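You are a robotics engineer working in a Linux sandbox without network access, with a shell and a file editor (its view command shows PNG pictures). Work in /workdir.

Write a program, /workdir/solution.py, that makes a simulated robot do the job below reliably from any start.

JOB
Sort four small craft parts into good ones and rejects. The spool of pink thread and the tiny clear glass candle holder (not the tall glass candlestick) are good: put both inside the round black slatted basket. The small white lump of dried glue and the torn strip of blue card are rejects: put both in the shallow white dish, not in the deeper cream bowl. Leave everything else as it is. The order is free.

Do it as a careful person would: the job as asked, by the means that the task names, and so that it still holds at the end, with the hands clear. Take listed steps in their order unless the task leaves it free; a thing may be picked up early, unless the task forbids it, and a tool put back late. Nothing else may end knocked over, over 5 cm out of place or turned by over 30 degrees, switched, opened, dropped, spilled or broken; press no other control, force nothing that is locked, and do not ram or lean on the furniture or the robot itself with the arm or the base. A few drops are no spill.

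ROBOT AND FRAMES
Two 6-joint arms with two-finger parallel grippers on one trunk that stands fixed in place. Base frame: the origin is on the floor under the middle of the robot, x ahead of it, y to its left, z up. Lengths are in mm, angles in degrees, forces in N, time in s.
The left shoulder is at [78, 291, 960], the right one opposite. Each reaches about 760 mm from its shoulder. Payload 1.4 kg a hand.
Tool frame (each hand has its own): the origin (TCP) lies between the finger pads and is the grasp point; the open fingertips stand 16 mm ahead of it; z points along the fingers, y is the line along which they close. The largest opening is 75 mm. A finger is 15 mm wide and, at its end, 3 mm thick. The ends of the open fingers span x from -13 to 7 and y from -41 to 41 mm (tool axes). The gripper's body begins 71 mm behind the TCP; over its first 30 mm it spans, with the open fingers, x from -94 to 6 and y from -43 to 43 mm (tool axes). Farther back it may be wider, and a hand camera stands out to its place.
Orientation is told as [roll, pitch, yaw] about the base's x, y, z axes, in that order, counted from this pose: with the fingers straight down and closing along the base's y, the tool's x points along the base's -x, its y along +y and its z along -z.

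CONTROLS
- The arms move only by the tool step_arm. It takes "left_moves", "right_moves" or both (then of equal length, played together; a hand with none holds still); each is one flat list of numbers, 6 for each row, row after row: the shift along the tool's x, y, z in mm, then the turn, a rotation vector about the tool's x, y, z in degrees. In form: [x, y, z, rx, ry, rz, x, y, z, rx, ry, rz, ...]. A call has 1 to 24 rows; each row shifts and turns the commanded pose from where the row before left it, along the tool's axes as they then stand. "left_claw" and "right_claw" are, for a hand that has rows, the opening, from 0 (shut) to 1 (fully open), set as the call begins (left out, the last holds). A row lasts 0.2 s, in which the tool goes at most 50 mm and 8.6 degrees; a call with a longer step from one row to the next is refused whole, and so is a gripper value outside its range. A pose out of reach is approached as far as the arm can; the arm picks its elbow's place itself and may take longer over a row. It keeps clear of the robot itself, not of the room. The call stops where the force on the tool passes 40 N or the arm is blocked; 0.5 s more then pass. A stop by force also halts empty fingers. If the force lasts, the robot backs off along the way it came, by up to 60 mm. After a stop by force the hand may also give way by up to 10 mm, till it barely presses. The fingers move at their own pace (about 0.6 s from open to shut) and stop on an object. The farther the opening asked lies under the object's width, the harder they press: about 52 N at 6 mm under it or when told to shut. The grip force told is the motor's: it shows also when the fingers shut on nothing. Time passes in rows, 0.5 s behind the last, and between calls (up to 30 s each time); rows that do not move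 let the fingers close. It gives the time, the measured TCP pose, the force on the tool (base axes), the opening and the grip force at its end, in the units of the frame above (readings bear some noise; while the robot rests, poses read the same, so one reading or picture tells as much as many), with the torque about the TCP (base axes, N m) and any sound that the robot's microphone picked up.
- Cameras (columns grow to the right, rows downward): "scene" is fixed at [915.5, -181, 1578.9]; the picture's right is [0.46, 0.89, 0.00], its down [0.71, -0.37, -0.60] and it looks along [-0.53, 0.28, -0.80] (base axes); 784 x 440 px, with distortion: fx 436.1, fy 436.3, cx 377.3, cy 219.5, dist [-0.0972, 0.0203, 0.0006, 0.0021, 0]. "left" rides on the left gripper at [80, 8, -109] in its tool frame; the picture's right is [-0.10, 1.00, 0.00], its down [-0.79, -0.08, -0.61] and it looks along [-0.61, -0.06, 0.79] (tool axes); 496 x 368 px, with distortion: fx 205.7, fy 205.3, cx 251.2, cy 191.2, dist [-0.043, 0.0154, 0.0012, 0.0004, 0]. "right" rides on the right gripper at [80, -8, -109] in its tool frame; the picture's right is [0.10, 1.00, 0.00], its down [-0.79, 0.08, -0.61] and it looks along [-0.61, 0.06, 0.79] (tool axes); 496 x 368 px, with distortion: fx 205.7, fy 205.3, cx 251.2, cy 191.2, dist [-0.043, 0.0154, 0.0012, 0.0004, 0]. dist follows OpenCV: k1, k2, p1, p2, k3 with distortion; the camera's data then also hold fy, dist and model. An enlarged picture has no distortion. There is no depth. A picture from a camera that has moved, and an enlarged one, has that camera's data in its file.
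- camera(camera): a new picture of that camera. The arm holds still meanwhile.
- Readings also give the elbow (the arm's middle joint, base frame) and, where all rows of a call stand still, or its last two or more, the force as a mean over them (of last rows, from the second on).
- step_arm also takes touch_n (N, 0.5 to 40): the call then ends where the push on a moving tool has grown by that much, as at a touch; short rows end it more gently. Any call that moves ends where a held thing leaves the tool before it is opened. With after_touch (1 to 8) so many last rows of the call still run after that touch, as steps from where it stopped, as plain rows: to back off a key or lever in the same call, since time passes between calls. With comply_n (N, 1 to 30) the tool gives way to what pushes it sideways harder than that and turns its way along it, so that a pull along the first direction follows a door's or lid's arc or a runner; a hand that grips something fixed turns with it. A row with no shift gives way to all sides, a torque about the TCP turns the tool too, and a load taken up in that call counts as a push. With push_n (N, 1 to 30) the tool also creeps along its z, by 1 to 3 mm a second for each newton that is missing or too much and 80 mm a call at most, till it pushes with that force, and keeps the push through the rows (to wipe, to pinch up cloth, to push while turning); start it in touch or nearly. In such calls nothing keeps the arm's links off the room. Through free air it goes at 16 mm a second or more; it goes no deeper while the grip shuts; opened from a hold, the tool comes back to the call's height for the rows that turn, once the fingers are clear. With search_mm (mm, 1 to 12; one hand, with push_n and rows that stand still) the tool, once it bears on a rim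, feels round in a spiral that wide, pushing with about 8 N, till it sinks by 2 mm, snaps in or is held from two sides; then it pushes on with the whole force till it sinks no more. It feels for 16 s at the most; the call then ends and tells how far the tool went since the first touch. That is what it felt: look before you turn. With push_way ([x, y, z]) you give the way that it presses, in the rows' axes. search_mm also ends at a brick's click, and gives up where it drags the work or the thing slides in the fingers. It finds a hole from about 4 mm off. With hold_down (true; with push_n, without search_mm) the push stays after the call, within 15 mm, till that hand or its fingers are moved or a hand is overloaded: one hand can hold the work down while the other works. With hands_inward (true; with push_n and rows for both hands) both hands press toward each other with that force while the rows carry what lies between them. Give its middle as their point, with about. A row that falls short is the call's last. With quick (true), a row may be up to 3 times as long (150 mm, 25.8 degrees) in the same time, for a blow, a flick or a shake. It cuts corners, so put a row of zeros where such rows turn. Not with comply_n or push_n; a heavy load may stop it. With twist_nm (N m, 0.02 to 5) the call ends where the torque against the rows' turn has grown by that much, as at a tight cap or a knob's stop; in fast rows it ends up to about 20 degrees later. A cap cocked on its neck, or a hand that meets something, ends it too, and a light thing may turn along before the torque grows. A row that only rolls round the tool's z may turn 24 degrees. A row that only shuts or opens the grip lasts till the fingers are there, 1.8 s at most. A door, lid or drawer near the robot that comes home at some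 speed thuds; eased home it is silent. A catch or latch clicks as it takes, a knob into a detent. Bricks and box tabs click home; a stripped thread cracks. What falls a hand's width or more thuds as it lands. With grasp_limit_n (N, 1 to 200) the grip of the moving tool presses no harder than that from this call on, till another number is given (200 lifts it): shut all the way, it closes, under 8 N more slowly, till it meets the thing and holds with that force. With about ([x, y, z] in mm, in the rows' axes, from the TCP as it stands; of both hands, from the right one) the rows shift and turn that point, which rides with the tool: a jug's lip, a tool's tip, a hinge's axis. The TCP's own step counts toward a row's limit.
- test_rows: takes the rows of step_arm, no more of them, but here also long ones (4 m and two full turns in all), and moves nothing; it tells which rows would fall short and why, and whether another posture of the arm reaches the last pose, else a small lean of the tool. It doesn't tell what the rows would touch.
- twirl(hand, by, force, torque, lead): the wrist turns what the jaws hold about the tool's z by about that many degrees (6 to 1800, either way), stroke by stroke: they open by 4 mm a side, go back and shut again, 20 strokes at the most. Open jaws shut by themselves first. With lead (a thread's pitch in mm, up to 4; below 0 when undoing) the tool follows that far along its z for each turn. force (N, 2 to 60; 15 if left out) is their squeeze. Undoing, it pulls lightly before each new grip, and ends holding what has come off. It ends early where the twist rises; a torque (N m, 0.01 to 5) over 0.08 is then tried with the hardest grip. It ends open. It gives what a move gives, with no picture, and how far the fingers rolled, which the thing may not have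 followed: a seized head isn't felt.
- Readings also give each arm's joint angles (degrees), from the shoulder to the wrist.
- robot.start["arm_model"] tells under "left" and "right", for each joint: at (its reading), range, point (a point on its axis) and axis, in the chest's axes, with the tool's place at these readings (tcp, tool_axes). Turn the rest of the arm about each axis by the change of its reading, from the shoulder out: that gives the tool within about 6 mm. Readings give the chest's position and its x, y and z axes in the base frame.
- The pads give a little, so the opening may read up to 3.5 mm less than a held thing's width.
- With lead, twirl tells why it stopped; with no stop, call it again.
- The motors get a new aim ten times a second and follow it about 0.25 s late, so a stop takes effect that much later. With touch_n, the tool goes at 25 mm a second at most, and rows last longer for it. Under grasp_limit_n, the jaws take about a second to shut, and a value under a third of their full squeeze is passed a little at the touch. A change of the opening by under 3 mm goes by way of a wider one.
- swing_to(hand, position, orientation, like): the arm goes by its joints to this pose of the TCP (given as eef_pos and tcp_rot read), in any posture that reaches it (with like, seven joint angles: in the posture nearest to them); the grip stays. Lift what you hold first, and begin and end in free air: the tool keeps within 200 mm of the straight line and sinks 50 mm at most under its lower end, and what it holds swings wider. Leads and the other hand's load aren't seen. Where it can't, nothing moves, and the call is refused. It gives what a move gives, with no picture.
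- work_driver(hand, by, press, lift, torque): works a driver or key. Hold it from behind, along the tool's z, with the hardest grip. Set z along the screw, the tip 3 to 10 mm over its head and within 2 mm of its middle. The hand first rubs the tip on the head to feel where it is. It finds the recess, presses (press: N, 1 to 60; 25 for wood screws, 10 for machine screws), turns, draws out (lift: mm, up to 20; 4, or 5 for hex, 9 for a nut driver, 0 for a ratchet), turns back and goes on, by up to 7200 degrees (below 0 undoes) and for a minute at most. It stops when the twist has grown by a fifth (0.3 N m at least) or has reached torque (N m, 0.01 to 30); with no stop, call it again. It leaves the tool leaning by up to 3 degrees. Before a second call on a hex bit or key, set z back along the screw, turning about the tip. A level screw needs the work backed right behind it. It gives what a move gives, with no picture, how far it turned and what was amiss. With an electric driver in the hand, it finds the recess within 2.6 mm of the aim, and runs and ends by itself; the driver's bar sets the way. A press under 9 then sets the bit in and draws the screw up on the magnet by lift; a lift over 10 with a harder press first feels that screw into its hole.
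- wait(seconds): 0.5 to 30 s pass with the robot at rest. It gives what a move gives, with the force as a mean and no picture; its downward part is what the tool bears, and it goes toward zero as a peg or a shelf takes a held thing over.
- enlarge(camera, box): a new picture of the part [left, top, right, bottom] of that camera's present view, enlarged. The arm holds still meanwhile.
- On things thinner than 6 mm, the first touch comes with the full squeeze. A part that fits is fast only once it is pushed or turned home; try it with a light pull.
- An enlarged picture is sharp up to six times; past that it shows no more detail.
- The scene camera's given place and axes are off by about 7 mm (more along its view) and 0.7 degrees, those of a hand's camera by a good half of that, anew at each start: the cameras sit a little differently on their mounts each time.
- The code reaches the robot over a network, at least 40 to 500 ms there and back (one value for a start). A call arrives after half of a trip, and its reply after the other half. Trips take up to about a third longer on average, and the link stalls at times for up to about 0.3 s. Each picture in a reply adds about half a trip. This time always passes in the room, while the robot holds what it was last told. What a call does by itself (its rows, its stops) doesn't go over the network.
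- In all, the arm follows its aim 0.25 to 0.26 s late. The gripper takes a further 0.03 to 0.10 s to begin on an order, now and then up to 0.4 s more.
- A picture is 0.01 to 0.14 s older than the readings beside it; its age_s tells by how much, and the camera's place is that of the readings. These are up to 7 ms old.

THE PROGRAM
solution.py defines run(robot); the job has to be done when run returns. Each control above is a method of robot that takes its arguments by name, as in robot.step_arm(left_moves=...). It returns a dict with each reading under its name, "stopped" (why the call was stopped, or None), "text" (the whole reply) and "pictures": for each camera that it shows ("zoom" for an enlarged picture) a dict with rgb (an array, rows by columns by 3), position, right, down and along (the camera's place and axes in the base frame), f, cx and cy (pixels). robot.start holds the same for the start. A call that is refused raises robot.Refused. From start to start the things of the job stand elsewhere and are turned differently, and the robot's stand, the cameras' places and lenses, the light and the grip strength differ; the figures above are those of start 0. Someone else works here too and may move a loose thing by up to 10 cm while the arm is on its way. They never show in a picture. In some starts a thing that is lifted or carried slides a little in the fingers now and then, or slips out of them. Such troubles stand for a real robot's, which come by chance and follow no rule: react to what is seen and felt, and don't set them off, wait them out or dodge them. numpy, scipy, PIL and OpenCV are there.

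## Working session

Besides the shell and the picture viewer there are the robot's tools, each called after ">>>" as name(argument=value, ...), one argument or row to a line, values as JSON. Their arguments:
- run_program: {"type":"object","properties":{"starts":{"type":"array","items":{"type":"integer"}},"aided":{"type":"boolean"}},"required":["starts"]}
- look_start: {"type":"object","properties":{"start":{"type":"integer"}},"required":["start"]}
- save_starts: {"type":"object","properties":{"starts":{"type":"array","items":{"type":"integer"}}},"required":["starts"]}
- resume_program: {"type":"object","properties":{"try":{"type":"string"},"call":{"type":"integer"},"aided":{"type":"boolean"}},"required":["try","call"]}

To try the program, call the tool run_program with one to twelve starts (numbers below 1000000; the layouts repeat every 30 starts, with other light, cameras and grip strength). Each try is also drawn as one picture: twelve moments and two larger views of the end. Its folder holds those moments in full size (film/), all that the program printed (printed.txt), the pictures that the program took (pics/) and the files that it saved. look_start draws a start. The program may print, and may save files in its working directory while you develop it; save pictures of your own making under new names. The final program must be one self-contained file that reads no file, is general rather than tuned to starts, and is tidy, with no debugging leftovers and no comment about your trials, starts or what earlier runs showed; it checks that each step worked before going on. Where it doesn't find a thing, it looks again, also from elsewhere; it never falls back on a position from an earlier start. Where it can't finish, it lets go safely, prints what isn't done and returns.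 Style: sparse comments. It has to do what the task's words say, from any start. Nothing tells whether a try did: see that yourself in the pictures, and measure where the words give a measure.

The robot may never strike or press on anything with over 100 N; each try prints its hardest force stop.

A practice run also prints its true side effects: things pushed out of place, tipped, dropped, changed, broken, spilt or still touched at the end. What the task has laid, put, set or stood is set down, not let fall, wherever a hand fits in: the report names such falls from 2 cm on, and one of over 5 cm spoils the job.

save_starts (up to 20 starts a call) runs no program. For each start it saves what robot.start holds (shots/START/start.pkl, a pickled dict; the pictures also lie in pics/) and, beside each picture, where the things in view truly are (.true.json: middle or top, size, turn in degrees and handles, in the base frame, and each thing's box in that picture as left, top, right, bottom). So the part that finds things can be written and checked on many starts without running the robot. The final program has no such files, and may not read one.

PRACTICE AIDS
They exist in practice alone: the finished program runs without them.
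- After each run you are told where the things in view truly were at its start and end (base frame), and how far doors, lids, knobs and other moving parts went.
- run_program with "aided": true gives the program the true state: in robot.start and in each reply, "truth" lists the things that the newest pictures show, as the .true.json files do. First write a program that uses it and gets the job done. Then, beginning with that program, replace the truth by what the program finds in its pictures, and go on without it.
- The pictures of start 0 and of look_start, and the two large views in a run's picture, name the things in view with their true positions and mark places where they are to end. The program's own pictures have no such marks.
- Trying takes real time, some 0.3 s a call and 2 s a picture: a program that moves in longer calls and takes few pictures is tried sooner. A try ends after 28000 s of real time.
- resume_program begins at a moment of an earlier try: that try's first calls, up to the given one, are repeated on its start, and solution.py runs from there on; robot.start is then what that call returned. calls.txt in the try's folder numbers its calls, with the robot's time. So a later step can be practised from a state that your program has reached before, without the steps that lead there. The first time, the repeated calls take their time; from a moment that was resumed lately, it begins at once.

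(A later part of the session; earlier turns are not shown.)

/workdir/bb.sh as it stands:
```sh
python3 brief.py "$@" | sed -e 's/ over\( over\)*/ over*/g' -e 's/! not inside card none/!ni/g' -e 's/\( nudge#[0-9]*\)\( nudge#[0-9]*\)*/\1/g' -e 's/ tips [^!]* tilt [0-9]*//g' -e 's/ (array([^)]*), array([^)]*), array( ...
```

```bash
cd /workdir && bash bb.sh 067 2>&1 | head -150
```

```text
067_start342 
   CARD s0.78(-4,5) s0.79(-6,8) L3.9 g16.6 f14 ! DROP rho 41 -> r 67 z 776 tilt 30 rel -15 !putback#30 gap0.0 ! share 0.68 !ni survey over* 
   CARD s0.58(4,12) ! lost none (close 0.37) !failed#62 gap75.0 ! share 0.68 !ni survey over* 
   CARD s0.68(2,9) s0.64(2,9) L1.6 nudge#90 mv:card(-3,-2,2)#90 STOP#94left !failed#97 gap75.0 !ni survey 
   CARD s0.86(1,0) s0.83(1,0) L1.7 g17.6 f14 STOP#125left !putback#126 gap0.0 !ni survey over* 
   CARD s0.88(0,0) s0.85(0,0) L3.9 ! flap  #164 g0.0 f14 f14 mv:card(1,1,-13)#181 ! END r 13 z 768 tilt 142
067_start343 
   CARD s0.88(0,2) s0.83(0,3) L-1.1 mv:card(4,-1,0)#21 !eased#24 gap23.1 L-1.3 g17.5 f9 ! DROP rho 60 -> r 90 z 754 tilt 117 rel -86 !putback#35 gap0.0 !ni survey 
   CARD s0.94(0,2) s0.93(0,2) L1.1 STOP#62left L1.3 L1.5 STOP#70left ! flap  #76 g0.0 f9 f10 mv:card(-3,-2,-13)#90 ! END r 0 z 764 tilt 121
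067_start344 
   CARD s0.80(0,1) s0.80(-1,2) L0.9 !eased#24 gap22.8 L0.8 g16.8 f14 ! DROP rho 48 -> r 42 z 780 tilt 25 rel -37 !putback#34 gap0.0 ! share 0.16 ! sweep -107 mv:card(3,6,-1)#53 mv:card(5,7,-2)#54 mv:card(1,7,-2)#55 mv:card(1,6,0)#56 mv:card(-9,17,-8)#57 ! swept #61 ! END r 1 z 767 tilt 0
067_start345 
   CARD s0.84(6,2) s0.79(0,1) L-0.3 !eased#26 gap23.7 L0.4 STOP#32left !failed#36 gap75.0 !ni survey over* !ni ! peer card False survey over* !ni ! peer card False survey over* !ni ! peer card False survey over* !ni ! peer card False ! END r 210 z 4 tilt 117 Not done: the card is not in the dish.
067_start346 
   CARD s0.90(1,0) s0.82(0,1) L0.4 g17.4 f8 ! DROP rho 44 -> r 63 z 754 tilt 117 rel -89 !putback#30 gap0.0 !ni survey 
   CARD ! no grasp plan card 0.94 at [460.  54.] yaw 24 err [ 0.4 -0.7] eyaw 1 over* s0.91(-1,2) ! shove plan L0.3 nudge#60 mv:card(-27,-5,0)#60 ! shoved #63 !failed#63 gap74.9 !ni survey 
   CARD s0.90(0,0) s0.79(-2,-2) L-0.0 mv:dish(-8,13,0)#87 mv:card(2,8,0)#87 STOP#87left ! flap  #91 mv:dish(-1,6,1)#93 mv:dish(-3,-5,-1)#94 g0.0 f8 f8 mv:card(-1,-1,-8)#106 ! share 0.09 ! sweep 76 ! swept #135 ! share 0.04 ! sweep 73 ! swept #162 ! share 0.01 ! END r 18 z 770 tilt 120
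067_start348 
   CARD s0.86(-2,-1) s0.84(-3,-1) L2.4 mv:card(7,2,0)#18 g16.8 f8 ! DROP rho 56 -> r 65 z 777 tilt 33 rel -12 !putback#27 gap0.0 ! share 0.58 !ni survey over* 
   CARD s0.66(3,11) s0.61(2,11) L0.2 g17.3 f6 f6 mv:card(10,5,-19)#69 ! END r 3 z 771 tilt 7
067_start349 
   CARD s0.86(-1,-1) s0.83(-3,-1) L1.1 g16.7 f14 ! DROP rho 55 -> r 69 z 759 tilt 0 rel 88 !putback#30 gap0.0 !ni survey 
   CARD ! no grasp plan card 0.92 at [507. 124.] yaw 24 err [1.5 0.2] eyaw -1 over* s0.82(0,1) ! shove plan L3.4 mv:card(-4,2,0)#61 ! shoved #64 !failed#64 gap74.8 !ni survey 
   CARD ! no grasp plan card 0.91 at [504. 127.] yaw 26 err [2.3 1.1] eyaw 1 over* s0.79(0,1) ! shove plan L1.1 mv:card(-10,2,0)#91 ! shoved #94 !failed#94 gap75.0 !ni survey 
   CARD ! no grasp plan card 0.88 at [493. 129.] yaw 28 err [1.7 0.7] eyaw 0 over* s0.73(0,1) ! shove plan L1.1 nudge#121 mv:card(-42,-10,0)#121 ! shoved #124 !failed#124 gap75.0 !ni survey 
   CARD s0.73(-3,1) ! lost none (close 0.26) !failed#145 gap75.0 !ni survey over* 
   CARD s0.82(0,0) s0.61(-5,-1) L2.5 STOP#174left !failed#178 gap74.8 !ni survey 
   CARD s0.81(1,1) s0.77(1,1) L2.0 !eased#203 gap23.1 L1.8 g16.5 f12 f12 mv:card(-3,4,-9)#219 ! END r 7 z 771 tilt 14
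067_start350 
   CARD s0.88(-1,2) s0.84(0,3) L0.4 g16.9 f13 ! DROP rho 54 -> r 108 z 754 tilt 117 rel -78 !putback#32 gap0.0 !ni survey 
   CARD s0.84(2,-1) s0.74(1,-2) mv:spool(0,-5,0)#58 L0.0 ! flap  #74 g0.2 f8 f8 mv:card(4,-4,0)#88 mv:card(0,1,54)#89 mv:card(20,-26,1)#90 mv:card(-332,-273,150)#91 mv:card(-109,-288,-2)#92 mv:card(-89,-13,-1)#93 !ni over* mv:card(493,282,-30)#96 mv:card(-38,240,-44)#97 !ni ! peer card False 
   CARD ! no grasp plan card 0.62 at [673.  73.] yaw 168 err [176.7  47.4] eyaw -53 mv:card(14,-14,-150)#100 over* ! lost none (close 0.00) ! shoved #106 !failed#106 gap74.7 !ni over* !ni ! peer card False 
   CARD s0.87(-3,-1) s0.73(-2,-5) L0.2 STOP#130left ! flap  #136 mv:card(4,1,1)#137 mv:card(-2,0,6)#138 g0.0 f8 f8 mv:card(1,-3,-12)#150 ! END r 8 z 766 tilt 137
067_start351 
   CARD s0.92(2,3) s0.91(2,3) L-3.3 !eased#24 gap23.0 L-3.6 g16.5 f6 ! DROP rho 48 -> r 51 z 783 tilt 0 rel 0 !putback#34 gap0.0 ! share 0.38 ! sweep -63 mv:card(-6,10,-4)#54 mv:card(-2,6,-1)#55 mv:card(-3,7,-2)#56 mv:card(-2,6,-1)#57 mv:card(-8,16,-5)#58 ! swept #63 ! END r 2 z 769 tilt 5
067_start352 
   CARD s0.89(0,0) s0.80(0,-1) L1.4 g16.8 f10 ! DROP rho 48 -> r 69 z 775 tilt 29 rel -14 !putback#31 gap0.0 ! share 0.57 !ni survey 
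   CARD s0.73(0,7) s0.70(0,9) L0.8 g17.6 f2 f3 mv:card(6,4,-17)#74 ! END r 1 z 769 tilt 3
067_start353 
   CARD mv:card(-38,55,0)#10 mv:card(-17,26,0)#11 s0.64(8,-11) s0.81(-2,6) s0.88(-4,10) s0.87(-5,10) L2.5 g17.1 f12 ! DROP rho 56 -> r 78 z 754 tilt 117 rel 41 !putback#35 gap0.0 !ni survey over* 
   CARD s0.84(1,3) s0.75(2,3) L1.4 mv:card(-5,3,2)#65 STOP#65left ! flap  #70 mv:card(-1,4,2)#71 mv:card(11,2,-2)#72 g0.0 f7 f7 !ni over* !ni ! peer card False 
   CARD s0.81(2,0) s0.70(2,-1) L-0.0 STOP#109left ! flap  #116 mv:card(-6,1,1)#117 nudge#119 g0.0 f8 f8 nudge#129 mv:card(-1,-3,-9)#132 ! END r 11 z 767 tilt 135
067_start354 
   CARD s0.85(0,0) mv:card(12,62,0)#12 mv:card(1,8,0)#13 s0.71(0,-1) s0.70(-1,0) s0.63(-4,0) L1.5 L0.8 L0.7 g17.3 f14 ! DROP rho 53 -> r 75 z 754 tilt 117 rel -58 !putback#40 gap0.0 !ni survey 
   CARD s0.80(-4,2) s0.66(-8,0) L0.7 ! flap  #76 mv:card(17,-10,0)#77 g0.0 f8 f8 nudge#91 !ni over* !ni ! peer card False 
   CARD s0.93(-1,2) s0.84(-3,2) L2.5 mv:card(0,4,3)#114 ! flap  #124 mv:card(2,-4,1)#125 mv:card(1,7,8)#126 g0.0 f8 f9 mv:card(-4,7,-16)#139 ! END r 0 z 764 tilt 118
```

```bash
cd /workdir && grep -v -e sight -e ' look' runs/067_start345/dev.txt | head -150; cat runs/067_start345/printed.txt | tail -20; wc -l src/*.py
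```

```text
SURVEY ['glass', 'spool', 'card', 'glue']
OVER [ 579.3 -114.1  750. ]
PICK card 24.9 card 0.90 at [345. -88.] yaw 142 err [-5.5  1.9] eyaw 0
  plan tilt 3 yaw -14 roll -74 gap 42 r 354 skew 0
  spot card 0.84 at [356. -87.] yaw 142 err [6.  2.8] eyaw 0 (close 0.84)
  plan tilt 4 yaw -14 roll -73 gap 42 r 364 skew 0
  spot card 0.79 at [352. -88.] yaw 142 err [0.9 1.7] eyaw 0 (close 0.79)
  plan tilt 4 yaw -14 roll -73 gap 42 r 360 skew 0
  landed  #20 tips -0.3 cmd [ -1.1  -3.1 -10.5] F [-2.3 -0.3  6.9] gap 42.0 0.0 obj(tool) [-0.6 -1.8  8.4] z 759.0 tilt 0
  ! eased #26 tips 0.9 cmd [-0.3 -0.5  2.1] F [ 1.5  1.5 -0.8] gap 23.7 0.2 obj(tool) [0.7 0.9 9.5] z 759.0 tilt 0
  landed  #29 tips 0.4 cmd [-0.9 -1.1 -9.3] F [ 0.1 -0.1  5.4] gap 23.5 0.0 obj(tool) [0.6 0.  8.9] z 759.0 tilt 0
  shut    #30 tips 0.9 cmd [-1.2 -1.1 -9.8] F [-1.8 -1.7  6.3] gap 16.4 5.4 obj(tool) [ 1.1 -1.6  9.3] z 759.0 tilt 0
  shut    #31 tips 0.9 cmd [-1.2 -1.2 -9.8] F [-1.7 -2.3  6.2] gap 16.4 4.6 obj(tool) [ 1.1 -1.7  9.3] z 759.0 tilt 0
  STOP call 32 stopped in row 10 (right hand): the held thing left the tool; the commanded pose is now the measured one
  ! failed #36 tips 71.6 cmd [2.3 2.2 5.1] F [ 1.1 -1.2 -2.5] gap 75.0 0.0 obj(tool) [198.1  73.  810.4] z 4.0 tilt 117
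! not inside card none
SURVEY ['card']
OVER [518.7  21.4 750. ]
OVER [ 600.9 -154.9  750. ]
OVER [ 465.7 -191.1  750. ]
OVER [395.4 -47.  750. ]
OVER [276.3  60.2 750. ]
OVER [381.2 158.9 750. ]
OVER [657.6  45.2 750. ]
OVER [ 744.7 -154.3  750. ]
OVER [568.   12.9 750. ]
! not inside card none
! peer card False
SURVEY ['card']
OVER [518.7  21.4 750. ]
OVER [ 600.9 -154.9  750. ]
OVER [ 465.7 -191.1  750. ]
OVER [395.4 -47.  750. ]
OVER [276.3  60.2 750. ]
OVER [381.2 158.9 750. ]
OVER [657.6  45.2 750. ]
OVER [ 744.7 -154.3  750. ]
OVER [567.7  12.9 750. ]
! not inside card none
! peer card False
SURVEY ['card']
OVER [518.7  21.4 750. ]
OVER [ 600.9 -154.9  750. ]
OVER [ 465.7 -191.1  750. ]
OVER [395.4 -47.  750. ]
OVER [276.3  60.2 750. ]
OVER [381.2 158.9 750. ]
OVER [657.6  45.2 750. ]
OVER [ 744.7 -154.3  750. ]
OVER [567.9  13.1 750. ]
! not inside card none
! peer card False
SURVEY ['card']
OVER [518.7  21.4 750. ]
OVER [ 600.9 -154.9  750. ]
OVER [ 465.7 -191.1  750. ]
OVER [395.4 -47.  750. ]
OVER [276.3  60.2 750. ]
OVER [381.2 158.9 750. ]
OVER [657.6  45.2 750. ]
OVER [ 744.7 -154.3  750. ]
OVER [567.6  12.9 750. ]
! not inside card none
! peer card False
! END r 210 z 4 tilt 117
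Not done: the card is not in the dish.
end cpu 30
Not done: the card is not in the dish.
  177 src/a_geometry.py
  173 src/b_arm.py
  233 src/c_view.py
   39 src/d_find.py
  165 src/d_parts.py
  169 src/e_plan.py
  431 src/f_job.py
  144 src/z_dev.py
 1531 total
```

```bash
cd /workdir && cat src/f_job.py
```

```text
class Job:
    def __init__(self, robot):
        self.robot, self.arm = robot, Arm(robot, "right")
        self.things, self.released, self.handled, self.sorted = {}, {}, set(), set()
        self.mounts, self.registered, self.mistaken = [], False, []
        self.failed = {kind: [] for kind in GOALS}
        self.held = self.load = self.source = None
        out, left = grid(np.arange(0, 900, 4), np.arange(-150, 900, 4))
        spots = np.column_stack([out, left, 0 * out])
        spots = spots[(norm(spots) > 250) & (np.abs(bearing(spots) - 35) < 45)]
        self.spots = spots + [*self.arm.base[:2], TABLE]

    def within(self, centre, radius):
        return self.spots[norm((self.spots - centre)[:, :2]) < radius]

    def obstacles(self, but=None):
        return [thing for thing in self.things.values() if thing is not but]

    def covering(self, p, R):
        """The convex bodies of the hand and its load at that pose."""
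        gap = self.arm.gap
        bodies = [finger_points(gap, -1), finger_points(gap, 1), body_points(gap)]
        return [carried(p, R, body) for body in bodies + ([] if self.load is None else [self.load])]

    def scene(self):
        view = View(self.robot.camera(camera="scene")["pictures"]["scene"])
        return view.without([carried(*self.arm.pose(), hand_points(self.arm.gap))], 5)

    def enlarge(self, camera, view, points):
        uv = view.project(points)
        half = min(np.max(np.ptp(uv, axis=0) / view.size), 1) * view.size / 2
        middle = np.clip((uv.min(0) + uv.max(0)) / 2, half, view.size - half)
        box = [int(v) for v in (*(middle - half), *(middle + half))]
        return view.enlarged(self.robot.enlarge(camera=camera, box=box)["pictures"]["zoom"])

    def look(self):
        """A picture of the hand camera, placed on the map by the containers; this also places the arm."""
        arm = self.arm
        p, R = arm.reading()
        view = View(self.robot.camera(camera="right")["pictures"]["right"])
        if arm.gap > FULL_GAP - 1:
            mount, match = fit_mount(view, p, R)
            if match > 0.7:
                self.mounts.append(mount)
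        if self.mounts:
            view.position += R @ np.median(self.mounts, axis=0)
        view = view.without(self.covering(p, R), 3).moved(p, arm.twist, arm.shift)
        containers = [self.things[kind] for kind in WALLS if kind in self.things]
        turning, shifting, sliding = (1.5, [3.5] * 3, 1.5) if self.registered else (3, [14, 14, 6], 4)
        pivot = arm.pose()[0]
        twist, shift, slides, match = fit_containers(view, pivot, containers, [turning] * 3 + shifting + [sliding] * 4)
        matched = [container.kind for container, share in zip(containers, match) if share > 0.75]
        if matched:
            arm.twist, arm.shift = rotvec(turn(twist) @ turn(arm.twist)), arm.shift + shift
            view = view.moved(pivot, twist, shift)
            for container, slide in zip(containers, slides):
                container.at += slide
            self.registered |= len(matched) == len(WALLS)
        self.follow(view, [kind for kind in WALLS if kind not in matched])
        return view, matched

    def follow(self, view, kinds=WALLS, slack=15):
        """Finds containers that are unknown or have been moved by more than the slack; true if there were any."""
        changed = False
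        for kind in kinds:
            old = self.things.get(kind)
            spots = self.within(old.at, 130) if old else self.within(self.arm.base, REACH[kind])
            found = find_container(view, kind, spots)
            if found and not (old and norm(found.at - old.at) < slack):
                self.things[kind], changed = found, True
                for part in self.sorted & set(self.things):
                    if GOALS[part] == kind:
                        self.things[part].at += found.at - old.at
        return changed

    def masked(self, view, kind):
        """The view without what could be taken for that part."""
        hidden = {"basket", GOALS[kind]} | self.sorted
        return view.without([thing.points() for name, thing in self.things.items() if name in hidden], 3)

    def sight(self, view, kind, spots):
        found = find_parts(self.masked(view, kind), kind, spots, kind in self.handled)
        return [part for part in found if part.score > LEAST_SCORE[kind]]

    def note(self, parts):
        for part in parts:
            if part.kind not in self.things or part.score > self.things[part.kind].score:
                self.things[part.kind] = part

    def survey(self, kinds):
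        """Looks for the parts all over the table, in enlarged pictures of the scene camera."""
        whole = self.scene()
        self.follow(whole)
        area = [*self.arm.base[:2], TABLE] + np.vstack([r * level(np.arange(5, 70, 5)) for r in (330, 720)])
        low, high = (np.clip(f(whole.project(area), axis=0), 0, whole.size) for f in (np.min, np.max))
        tile = whole.size / 3.2
        counts = np.ceil((high - low - 25) / (tile - 25)).astype(int)
        for corner in zip(*grid(*(np.linspace(a, max(b, 0), n) for a, b, n in zip(low, high - tile, counts)))):
            box = [int(v) for v in (*corner, *np.minimum(corner + tile, whole.size))]
            view = whole.enlarged(self.robot.enlarge(camera="scene", box=box)["pictures"]["zoom"])
            for kind in kinds:
                self.note(part for part in self.sight(view, kind, self.within(self.arm.base, REACH["part"]))
                          if not any(wrong.kind == kind and norm(wrong.at - part.at) < 20 for wrong in self.mistaken))

    def travel(self, p, R):
        body = hand_points(self.arm.gap) if self.load is None else np.vstack([hand_points(self.arm.gap), self.load])
        pace = 35 if self.load is None else 20
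        return self.arm.play(route(self.arm, (p, R), body, self.obstacles(), pace))

    def look_over(self, target):
        heading = bearing(target - self.arm.base)
        self.travel(*self.arm.above(target - 100 * level(heading), attitude(heading, 20), 170))
        view, _ = self.look()
        for kind in set(GOALS) - set(self.things) - self.sorted:
            self.note(self.sight(view, kind, self.within(self.arm.base, REACH["part"])))
        return view

    def search(self, kind):
        """Looks for a thing from the scene camera and then from all over the table."""
        if kind not in self.things:
            self.survey([kind] if kind in GOALS else [])
        for radius, heading in STATIONS:
            if kind not in self.things:
                self.look_over([*self.arm.base[:2], TABLE] + radius * level(heading))
        return kind in self.things

    def spot(self, kind):
        """Places the part anew by the hand camera; false if it is nowhere near."""
        view, _ = self.look()
        old = self.things.pop(kind)
        close = self.enlarge("right", view, old.points(revolve([(55, 0), (45, 40)])))
        part = match_part(close if kind == "spool" else self.masked(close, kind), old, kind in self.handled)
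        if part.score > SHADED_SCORE[kind] and norm(part.at - old.at) < 25:
            self.note([part])
        else:
            self.mistaken.append(old)
        if part.score < LEAST_SCORE[kind] or kind not in self.things:
            self.note(self.sight(view, kind, self.within(old.at, 140)))
        if kind in self.things:
            part, dish = self.things[kind], self.things["dish"]
            part.at[2] = dish.surface(part.at) if dish.holds(part) else TABLE
        return kind in self.things

    def approach(self, kind):
        """Comes down over the part in two steps, looking for it at each; gives the pose to grip it in, or None."""
        arm, last, low = self.arm, None, False
        for _ in range(8):
            part = self.things[kind]
            plan = plan_grasp(arm, part, self.obstacles(part), self.things[GOALS[kind]], self.failed[kind], last)
            if plan is None:
                return None
            p, R, gap = plan
            if last is None or not alike(last, (p, R)):
                self.travel(*arm.above(p, R, HIGH_LOOK))
                low = False
            elif low:
                return p, R
            else:
                arm.grip(gap)
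                arm.steer(*arm.above(p, R, LOW_LOOK))
                low = True
            last = p, R
            if not self.spot(kind):
                return None

    def holding(self):
        if self.held is None:
            return False
        by_flap = self.held == "card" and not self.arm.dropped  # a flap is too thin to show in the opening
        return (by_flap or WIDTH[self.held][0] < self.arm.gap) and self.arm.gap < WIDTH[self.held][1]

    def let_go(self, gap, height):
        """Opens the fingers and draws them off upward."""
        arm = self.arm
        self.held = self.load = None
        arm.grip(gap, 3)
        arm.move(*arm.above(*arm.pose(), height), pace=10)
        arm.grip(FULL_GAP, 3)

    def straddle(self, kind, p, R):
        """Sets the fingertips on the table around a low part, moved along the line of sight if its height was off."""
        arm = self.arm
        line = self.things[kind].at - (p + LOW_LOOK * UP + R @ CAMERA)
        slide = line * np.clip(arm.land(), -7, 7) / line[2]
        if norm(slide[:2]) > 3.5:
            self.things[kind].at += slide
            arm.move(*arm.above(*arm.pose(), 15), pace=8)
            arm.descend(p + slide, R, (8, 1))
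            arm.land()
        if arm.squeeze(WIDTH[kind][1] + 2, WIDTH[kind][1] + 3.5, 14):
            arm.land()

    def pinch(self):
        """Closes the fingers lightly on the card, and harder only while their drag on the table holds them back."""
        for force in SQUEEZE["card"] * np.array([1, 2, 3]):
            self.arm.grip(CARD_SLOPE - 1.5, 4, grasp_limit_n=float(force))
            if self.arm.gap < CARD_FOOT[1]:
                break

    def feel_card(self):
        """Finds a hold on the folded card: not its slopes but its feet or, if it lies on its side, the upper flap."""
        arm, clear = self.arm, WIDTH["card"][1] + 2
        self.pinch()
        for _ in range(2):
            if CARD_SLOPE < arm.gap < CARD_FOOT[0]:
                arm.grip(clear, 4)
                arm.land()
                self.pinch()
        if not CARD_SLOPE < arm.gap < CARD_FOOT[1]:
            arm.grip(clear, 4)
            arm.ease()
            arm.grip(4, 5)

    def lift(self, part):
        """Takes up the gripped part, first drawing it out from under the rim of a container."""
        arm = self.arm
        p, R = arm.pose()
        self.load = (part.points() - p) @ R
        for container in (self.things[kind] for kind in WALLS):
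            under = WALLS[container.kind][1][0] + 3 - norm((part.points() - container.at)[:, :2]).min()
            if under > 0 and not container.holds(part):
                p, R = arm.commanded()
                arm.move(p + (under + 20) * level(bearing(part.at - container.at)), R, pace=3)
        p, R = self.source = arm.pose()
        arm.move(*arm.above(p - R[:, 2] * [30, 30, 0], R, 50), pace=4)
        arm.rest()

    def reach_in(self, p, R):
        """Brings the shut fingers down to the pose; false if they are held up."""
        self.travel(*self.arm.above(p, R, HIGH_LOOK))
        self.look()
        self.arm.grip(0, 4)
        return self.arm.descend(p, R, (LOW_LOOK, 18, 1))

    def shove(self, kind):
        """Slides a part that the fingers can't get around into the open."""
        arm = self.arm
        self.look_over(self.things[kind].at)
        part = self.things[kind] if self.spot(kind) else None
        if plan := part and plan_shove(arm, part, self.obstacles(part), self.things[GOALS[kind]]):
            if self.reach_in(*plan[:2]):
                self.handled.add(kind)
                arm.land()
                p, R = arm.commanded()
                arm.move(p + plan[2], R, pace=4)
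            self.let_go(0, 60)

    def sweep(self, card):
        """Pushes the card from the rim into the dish, keeping the fingertips at their height on the way."""
        if plan := plan_sweep(self.arm, self.things["dish"], card.over_rim, self.obstacles(card)):
            p, R, shift = plan
            if self.reach_in(p, R):
                self.arm.move(p + 4 * UP, R, pace=4)
                for share in np.arange(1, 9) / 8:
                    self.arm.steer(p + share * shift, R, pace=4)
            self.let_go(0, 60)

    def pick(self, kind):
        arm = self.arm
        pose = self.approach(kind)
        if pose and arm.descend(*pose, (18, 1)):
            self.handled.add(kind)
            self.released.pop(kind, None)
            if kind in LOW_PARTS:
                self.straddle(kind, *pose)
            if kind == "card":
                self.feel_card()
            arm.squeeze(0, WIDTH[kind][1], SQUEEZE[kind])
            self.held, arm.dropped = kind, False
            if self.holding():
                self.lift(self.things.pop(kind))
            if self.holding():
                return True
        self.failed[kind].append(arm.pose()[1])
        self.let_go(OPENING[kind], 60)
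        if pose is None and kind in self.things:
            self.shove(kind)
        return False

    def lower(self, p, R, lift, slack):
        """Lowers the load to the pose; false if something is in the way or a container has been moved."""
        to_rim, inside = (lift - 15, lift - 35), [height for height in (48, 25, 12, 0) if height < lift - 40]
        return all(self.arm.descend(p + 1.5 * UP, R, heights, slack) and not self.follow(self.scene())
                   for heights in (to_rim, inside))

    def settle(self, goal):
        """Takes up what is left of the drop into the basket, till the load or the fingers rest lightly on it."""
        arm = self.arm
        drop = carried(*arm.pose(), self.load)[:, 2].min() - goal.surface(goal.at)
        room = clearance(carried(*arm.pose(), hand_points(arm.gap)), self.obstacles(goal))
        if goal.kind == "basket" and (depth := min(drop, room, 18)) > 4:
            p, R = arm.commanded()
            arm.move(p - depth * UP, R, pace=3)

    def hover(self, kind, gap, blocked):
        """Carries the load over its goal and looks at that; gives the pose to let go in and the height over it."""
        arm, goal = self.arm, self.things[GOALS[kind]]

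        def plan(earlier=None):
            return plan_release(arm, self.load, self.source[1], gap, goal, self.obstacles(), blocked, earlier)

        first = plan()
        if first is None:
            return None
        p, R, parameters = first
        lift = max(TABLE + WALLS[goal.kind][1][1] + 40 - carried(p, R, self.load)[:, 2].min(), 50)
        if self.travel(*arm.above(p, R, lift)):
            if goal.kind not in self.look()[1]:
                self.follow(self.scene())
            if self.things[goal.kind] is goal and (final := plan(parameters)):
                return *final[:2], lift

    def place(self, kind):
        """Sets the held part down in its goal, or else back where it came from."""
        arm = self.arm
        gap, blocked = arm.gap + 10, []
        for slack in (9, 13, 16, 19, 19, 19):
            goal, pose = self.things[GOALS[kind]], self.hover(kind, gap, blocked)
            arm.rest()
            if pose and self.holding():
                if self.lower(*pose, slack):
                    if self.holding():
                        p, R = arm.pose()
                        self.released[kind] = Thing(kind, carried(p, R, self.load).mean(0), bearing(R[:, 1]) - 90)
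                        self.settle(goal)
                    return self.let_go(gap, pose[2] + 15)
                if self.things[goal.kind] is goal:
                    blocked.append(carried(*pose[:2], self.load).mean(0))
                arm.move(*arm.above(*arm.pose(), 40), pace=10)
            if not self.holding():
                break
        self.put_back()

    def put_back(self):
        if self.load is not None and self.holding():
            self.travel(*self.arm.above(*self.source, 60))
            self.arm.descend(*self.source, (35, 18, 1))
        self.let_go(self.arm.gap + 12, 60)

    def withdraw(self):
        if norm((self.arm.pose()[0] - self.arm.base)[:2]) > 250:
            self.travel(*self.arm.tucked())
        self.arm.park()

    def shows_in_goal(self, camera, view, kind):
        goal = self.things[GOALS[kind]]
        if kind == "card":
            view = view.without([self.things["basket"].points()], 3)
        close = self.enlarge(camera, view, goal.points(revolve([(100, 24)]) if kind == "card" else None))
        if part := find_inside(close, kind, goal):
            self.things[kind] = part
        return part is not None

    def inspect(self, kinds):
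        """Those of the parts that are seen in their goals once the arm is out of the way."""
        self.withdraw()
        whole = self.scene()
        self.follow(whole, slack=0)
        return {kind for kind in sorted(kinds) if self.shows_in_goal("scene", whole, kind)}

    def peer(self, kind):
        """Looks into the goal from close by; true if the part is there."""
        return self.shows_in_goal("right", self.look_over(self.things[GOALS[kind]].at), kind)

    def arrived(self, kind):
        """Whether the part is seen in its goal; a card with one end on the rim is swept in on the way."""
        for sweeps_left in (2, 1, 0):
            self.things.pop(kind, None)
            if not (self.inspect([kind]) or kind in self.released and self.peer(kind)):
                return False
            if self.things[kind].over_rim is None or not sweeps_left:
                return True
            self.sweep(self.things[kind])

    def account_for(self, kind):
        """Whether a part that is nowhere on the table has got into its goal. Only the card always shows there."""
        if kind not in self.released or kind == "card":
            return kind in self.handled and self.peer(kind)
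        print(f"The {kind} was let go in the {GOALS[kind]}, but could not be made out there.")
        self.things[kind] = self.released[kind]
        return True

    def sort(self, kind):
        """Brings one part to its goal; true once it is there."""
        for _ in range(3):
            if not self.search(kind):
                return self.account_for(kind)
            if self.pick(kind):
                self.place(kind)
            if self.arrived(kind):
                return True
        return False

    def review(self):
        """Takes back as sorted whatever has got out of its goal again."""
        doubtful = self.sorted - self.inspect(self.sorted)
        if doubtful:
            earlier = {kind: self.things.pop(kind) for kind in doubtful}
            self.survey(doubtful)
            self.sorted -= doubtful & set(self.things)
            self.things = earlier | self.things

    def work(self):
        self.survey(GOALS)
        Arm(self.robot, "left").park()
        if not all(self.search(kind) for kind in WALLS):
            return
        middle = np.mean([self.things[kind].at for kind in WALLS], axis=0)
        self.look_over(middle - 60 * level(bearing(middle - self.arm.base)))
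        for _ in range(4):
            for kind in GOALS:
                if kind not in self.sorted and self.sort(kind):
                    self.sorted.add(kind)
            self.review()
            if len(self.sorted) == len(GOALS):
                break


def run(robot):
    job = Job(robot)
    try:
        job.work()
    except robot.Refused as refusal:
        print(f"Stopped by a refused call: {refusal}")
        job.put_back()
    job.withdraw()
    for kind, goal in GOALS.items():
        if kind not in job.sorted:
            print(f"Not done: the {kind} is not in the {goal}.")
```

```bash
cd /workdir && cat src/b_arm.py; sed -n 28,42p runs/067_start345/calls.txt | cut -c1-500; ls runs/067_start345 runs/067_start345/film runs/067_start345/pics | head -80
```

```text
class Arm:
    """One arm. Poses are given in the frame of the map; `shift` and `twist` lead there from the readings."""

    def __init__(self, robot, side):
        self.robot, self.side, self.state = robot, side, robot.start
        foot = robot.start["arm_model"][side]["point"][0]
        self.base = np.array(robot.start["chest position"]) + [foot[0], foot[1], 0]
        self.shift, self.twist = np.zeros(3), np.zeros(3)
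        self.aim, self.dropped = self.reading(), False

    def reading(self):
        R = Rotation.from_euler("xyz", self.state[self.side + "_tcp_rot"], degrees=True).as_matrix()
        return np.array(self.state[self.side + "_eef_pos"], float), R @ DOWN

    def pose(self):
        p, R = self.reading()
        return p + self.shift, turn(self.twist) @ R

    @property
    def gap(self):
        return self.state[self.side + "_finger_gap"]

    def as_read(self, p, R):
        return p - self.shift, turn(-self.twist) @ R

    def joints(self, p, R):
        """Swing, shoulder, elbow bend, wrist tilt, yaw and roll for a pose as read, and the arm's stretch."""
        x, y, z = R[..., 0], R[..., 1], R[..., 2]
        w = p - HAND_OFFSET * x - HAND * z - self.base
        swing = bearing(w)
        out, left = level(swing), level(swing + 90)
        tilt = np.arctan2((z * out).sum(-1), -z[..., 2])
        yaw = np.arcsin(np.clip((z * left).sum(-1), -1, 1))
        back = -np.cos(tilt)[..., None] * out - np.sin(tilt)[..., None] * UP
        roll = np.arctan2((y * back).sum(-1), (x * back).sum(-1))
        r = norm(w[..., :2]) - SHOULDER_OFFSET - WRIST * np.sin(tilt)
        h = w[..., 2] + WRIST * np.cos(tilt)
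        stretch = np.hypot(r, h)
        bend = np.arccos(np.clip((stretch ** 2 - UPPER_ARM ** 2 - FOREARM ** 2) / (2 * UPPER_ARM * FOREARM), -1, 1))
        shoulder = np.arctan2(r, h) - np.arctan2(FOREARM * np.sin(bend), UPPER_ARM + FOREARM * np.cos(bend))
        return np.stack([swing, *np.degrees([shoulder, bend, tilt, yaw, roll])], -1), stretch

    def forward(self, q):
        swing, shoulder, bend, tilt, yaw, roll = q
        a, b, c = np.radians([shoulder, shoulder + bend, 180 - tilt])
        r = SHOULDER_OFFSET + UPPER_ARM * np.sin(a) + FOREARM * np.sin(b) + WRIST * np.sin(c)
        h = UPPER_ARM * np.cos(a) + FOREARM * np.cos(b) + WRIST * np.cos(c)
        R = Rotation.from_euler("ZYX", [swing, -tilt, yaw], degrees=True).as_matrix() @ turn(roll * UP) @ DOWN
        return self.base + r * level(swing) + h * UP + R @ [HAND_OFFSET, 0, HAND], R

    def reaches(self, p, R, slack=3.0, bent=0.0):
        p, R = self.as_read(p, R)
        q, stretch = self.joints(p, R)
        pitch = 180 - ELBOW_ZERO - q[..., 1] - q[..., 2] - q[..., 3]
        camera = p + R @ CAMERA
        off_trunk = np.maximum(camera[..., 0] - TRUNK_FRONT, camera[..., 2] - TRUNK_TOP) > 2 * slack
        return ((stretch < 515.5 - slack - bent) & (q[..., 2] < 150) & (np.abs(pitch) < 87 - slack)
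                & (np.abs(q[..., 4]) < 80) & (np.abs(q[..., 5]) < 117 - slack) & off_trunk)

    def above(self, p, R, height):
        """The pose so much higher, tilted outward as far as the reach demands."""
        p = p + height * UP
        axis = level(bearing(p - self.base) - 90)
        for extra in np.arange(0, 40, 1.5):
            if self.reaches(p, turn(extra * axis) @ R, bent=min(height / 5, 5)):
                return p, turn(extra * axis) @ R
        while not self.reaches(p, R) and norm((p - self.base)[:2]) > 300:
            p = p - 5 * level(bearing(p - self.base))
        return p, R

    @staticmethod
    def line(start, end, pace):
        (p0, R0), (p1, R1) = start, end
        w = rotvec(R1 @ R0.T)
        n = int(max(norm(p1 - p0) / pace, norm(w) / 6)) + 1
        return [(p0 + (p1 - p0) * t, turn(w * t) @ R0) for t in np.arange(1, n + 1) / n]

    def arc(self, start, end, pace):
        q0, q1 = (self.joints(*self.as_read(*pose))[0] for pose in (start, end))
        n = int(1.3 * len(self.line(start, end, pace))) + 1
        poses = [self.forward(q0 + (q1 - q0) * t) for t in np.arange(1, n + 1) / n]
        return [(p + self.shift, turn(self.twist) @ R) for p, R in poses]

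    def step(self, poses, **options):
        """One call through the poses as read; false where it ended early."""
        rows = []
        for (p0, R0), (p1, R1) in zip([self.aim] + poses, poses):
            rows += [*(R0.T @ (p1 - p0)), *rotvec(R0.T @ R1)]
        self.state = self.robot.step_arm(**{self.side + "_moves": [float(v) for v in rows]}, **options)
        self.dropped |= "left the tool" in self.state["text"]
        ended = bool(self.state["stopped"]) or "out of reach" in self.state["text"]
        self.aim = self.reading() if ended or norm(poses[-1][0] - self.reading()[0]) > 35 else poses[-1]
        return not ended

    def play(self, path, **options):
        poses = [self.aim]
        for pose in path:
            poses += self.line(poses[-1], self.as_read(*pose), 45)
        return all(self.step(poses[i:i + 24], **options) for i in range(1, len(poses), 24))

    def commanded(self):
        return self.aim[0] + self.shift, turn(self.twist) @ self.aim[1]

    def move(self, p, R, pace=20, **options):
        return self.play(self.line(self.commanded(), (p, R), pace), **options)

    def steer(self, p, R, pace=8):
        """Moves to the pose, allowing for the way the soft joints trail their command at present."""
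        now, aim = self.pose(), self.commanded()
        lag, twist = aim[0] - now[0], rotvec(aim[1] @ now[1].T)
        target = p + lag * min(1, 22 / (norm(lag) + 1e-6)), turn(twist * min(1, 2 / (norm(twist) + 1e-6))) @ R
        for _ in range(20):
            if not self.reaches(*target, slack=0):
                target = target[0] - level(bearing(p - self.base)), target[1]
        return self.move(*target, pace=pace)

    def descend(self, p, R, heights, slack=9):
        """Comes down to the pose in stages; false if the hand is held up by more than the slack."""
        for height in heights:
            stage, tolerance = self.above(p, R, height), 2 if height == heights[-1] else 7
            for _ in range(2):
                if not self.steer(*stage):
                    return False
                miss = self.pose()[0] - stage[0]
                if max(norm(miss[:2]), miss[2]) < tolerance:
                    break
            if miss[2] > slack:
                return False
        return True

    def land(self):
        """Lowers the fingertips until the table stops them; gives how much higher it is than mapped."""
        p, R = self.commanded()
        for depth in range(4, 33, 4):
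            before = self.pose()[0][2]
            self.move(p - depth * UP, R, pace=4)
            now = self.pose()[0][2]
            if before - now < 1.5 and now - (p[2] - depth) > 7:
                break
        return carried(*self.pose(), hand_points(self.gap))[:, 2].min() - TABLE - 1

    def ease(self, widest=0.0):
        """Takes the fingertips just off the table, or only as far as they need to close to that opening."""
        top = self.pose()[0][2] + 3.5
        for _ in range(9):
            if self.gap > widest and self.pose()[0][2] < top:
                p, R = self.commanded()
                self.move(p + 3.5 * UP, R, pace=2)
        self.rest()

    def squeeze(self, gap, widest, force):
        """Closes the fingers, easing them up while the table or its edge holds them wider; true if it did."""
        self.grip(gap, 7, grasp_limit_n=force)
        if held_back := self.gap > widest:
            self.ease(widest)
        return held_back

    def grip(self, gap, rows=1, **options):
        self.step([self.aim] * rows, **{self.side + "_claw": float(np.clip(gap / FULL_GAP, 0, 1))}, **options)

    def rest(self):
        self.step([self.aim])

    def tucked(self, swing=None):
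        swing = self.joints(*self.reading())[0][0] if swing is None else swing
        return self.base + 195 * level(swing) + 35 * UP, attitude(swing, 5)

    def park(self):
        """Folds the arm and swings it out to the side, clear of the table and of the scene camera's view."""
        folded, aside = self.tucked(), self.tucked(85 * np.sign(self.base[1]))
        self.play(self.arc(self.commanded(), folded, 35) + self.arc(folded, aside, 35))
28 56.1 s step_arm
29 57.3 s step_arm
30 59.9 s step_arm
31 62.1 s step_arm
32 64.9 s step_arm
33 65.9 s step_arm
34 67.7 s step_arm
35 69.8 s step_arm
36 71.4 s step_arm
37 76.1 s step_arm
38 81.7 s step_arm
39 83.7 s step_arm
40 84.0 s camera
41 84.8 s enlarge
42 85.2 s camera
runs/067_start345:
calls.txt
dev.txt
film
film.png
pics
printed.txt
solution.py
views.pkl

runs/067_start345/film:
00_0s.png
01_18s.png
02_35s.png
03_56s.png
04_76s.png
05_85s.png
06_105s.png
07_125s.png
08_151s.png
09_180s.png
10_205s.png
11_239s.png

runs/067_start345/pics:
000_left.json
000_left.png
000_right.json
000_right.png
000_scene.json
000_scene.png
001_scene.json
001_scene.png
002_zoom.json
002_zoom.png
003_zoom.json
003_zoom.png
005_zoom.json
005_zoom.png
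011_right.json
011_right.png
013_right.json
013_right.png
015_zoom.json
015_zoom.png
018_right.json
018_right.png
019_zoom.json
019_zoom.png
053_scene.json
053_scene.png
054_zoom.json
054_zoom.png
055_scene.json
055_scene.png
056_zoom.json
056_zoom.png
057_zoom.json
057_zoom.png
058_zoom.json
058_zoom.png
062_right.json
062_right.png
065_right.json
065_right.png
067_right.json
067_right.png
070_right.json
070_right.png
072_right.json
072_right.png
075_right.json
075_right.png
077_right.json
077_right.png
080_right.json
080_right.png
082_right.json
082_right.png
083_zoom.json
```

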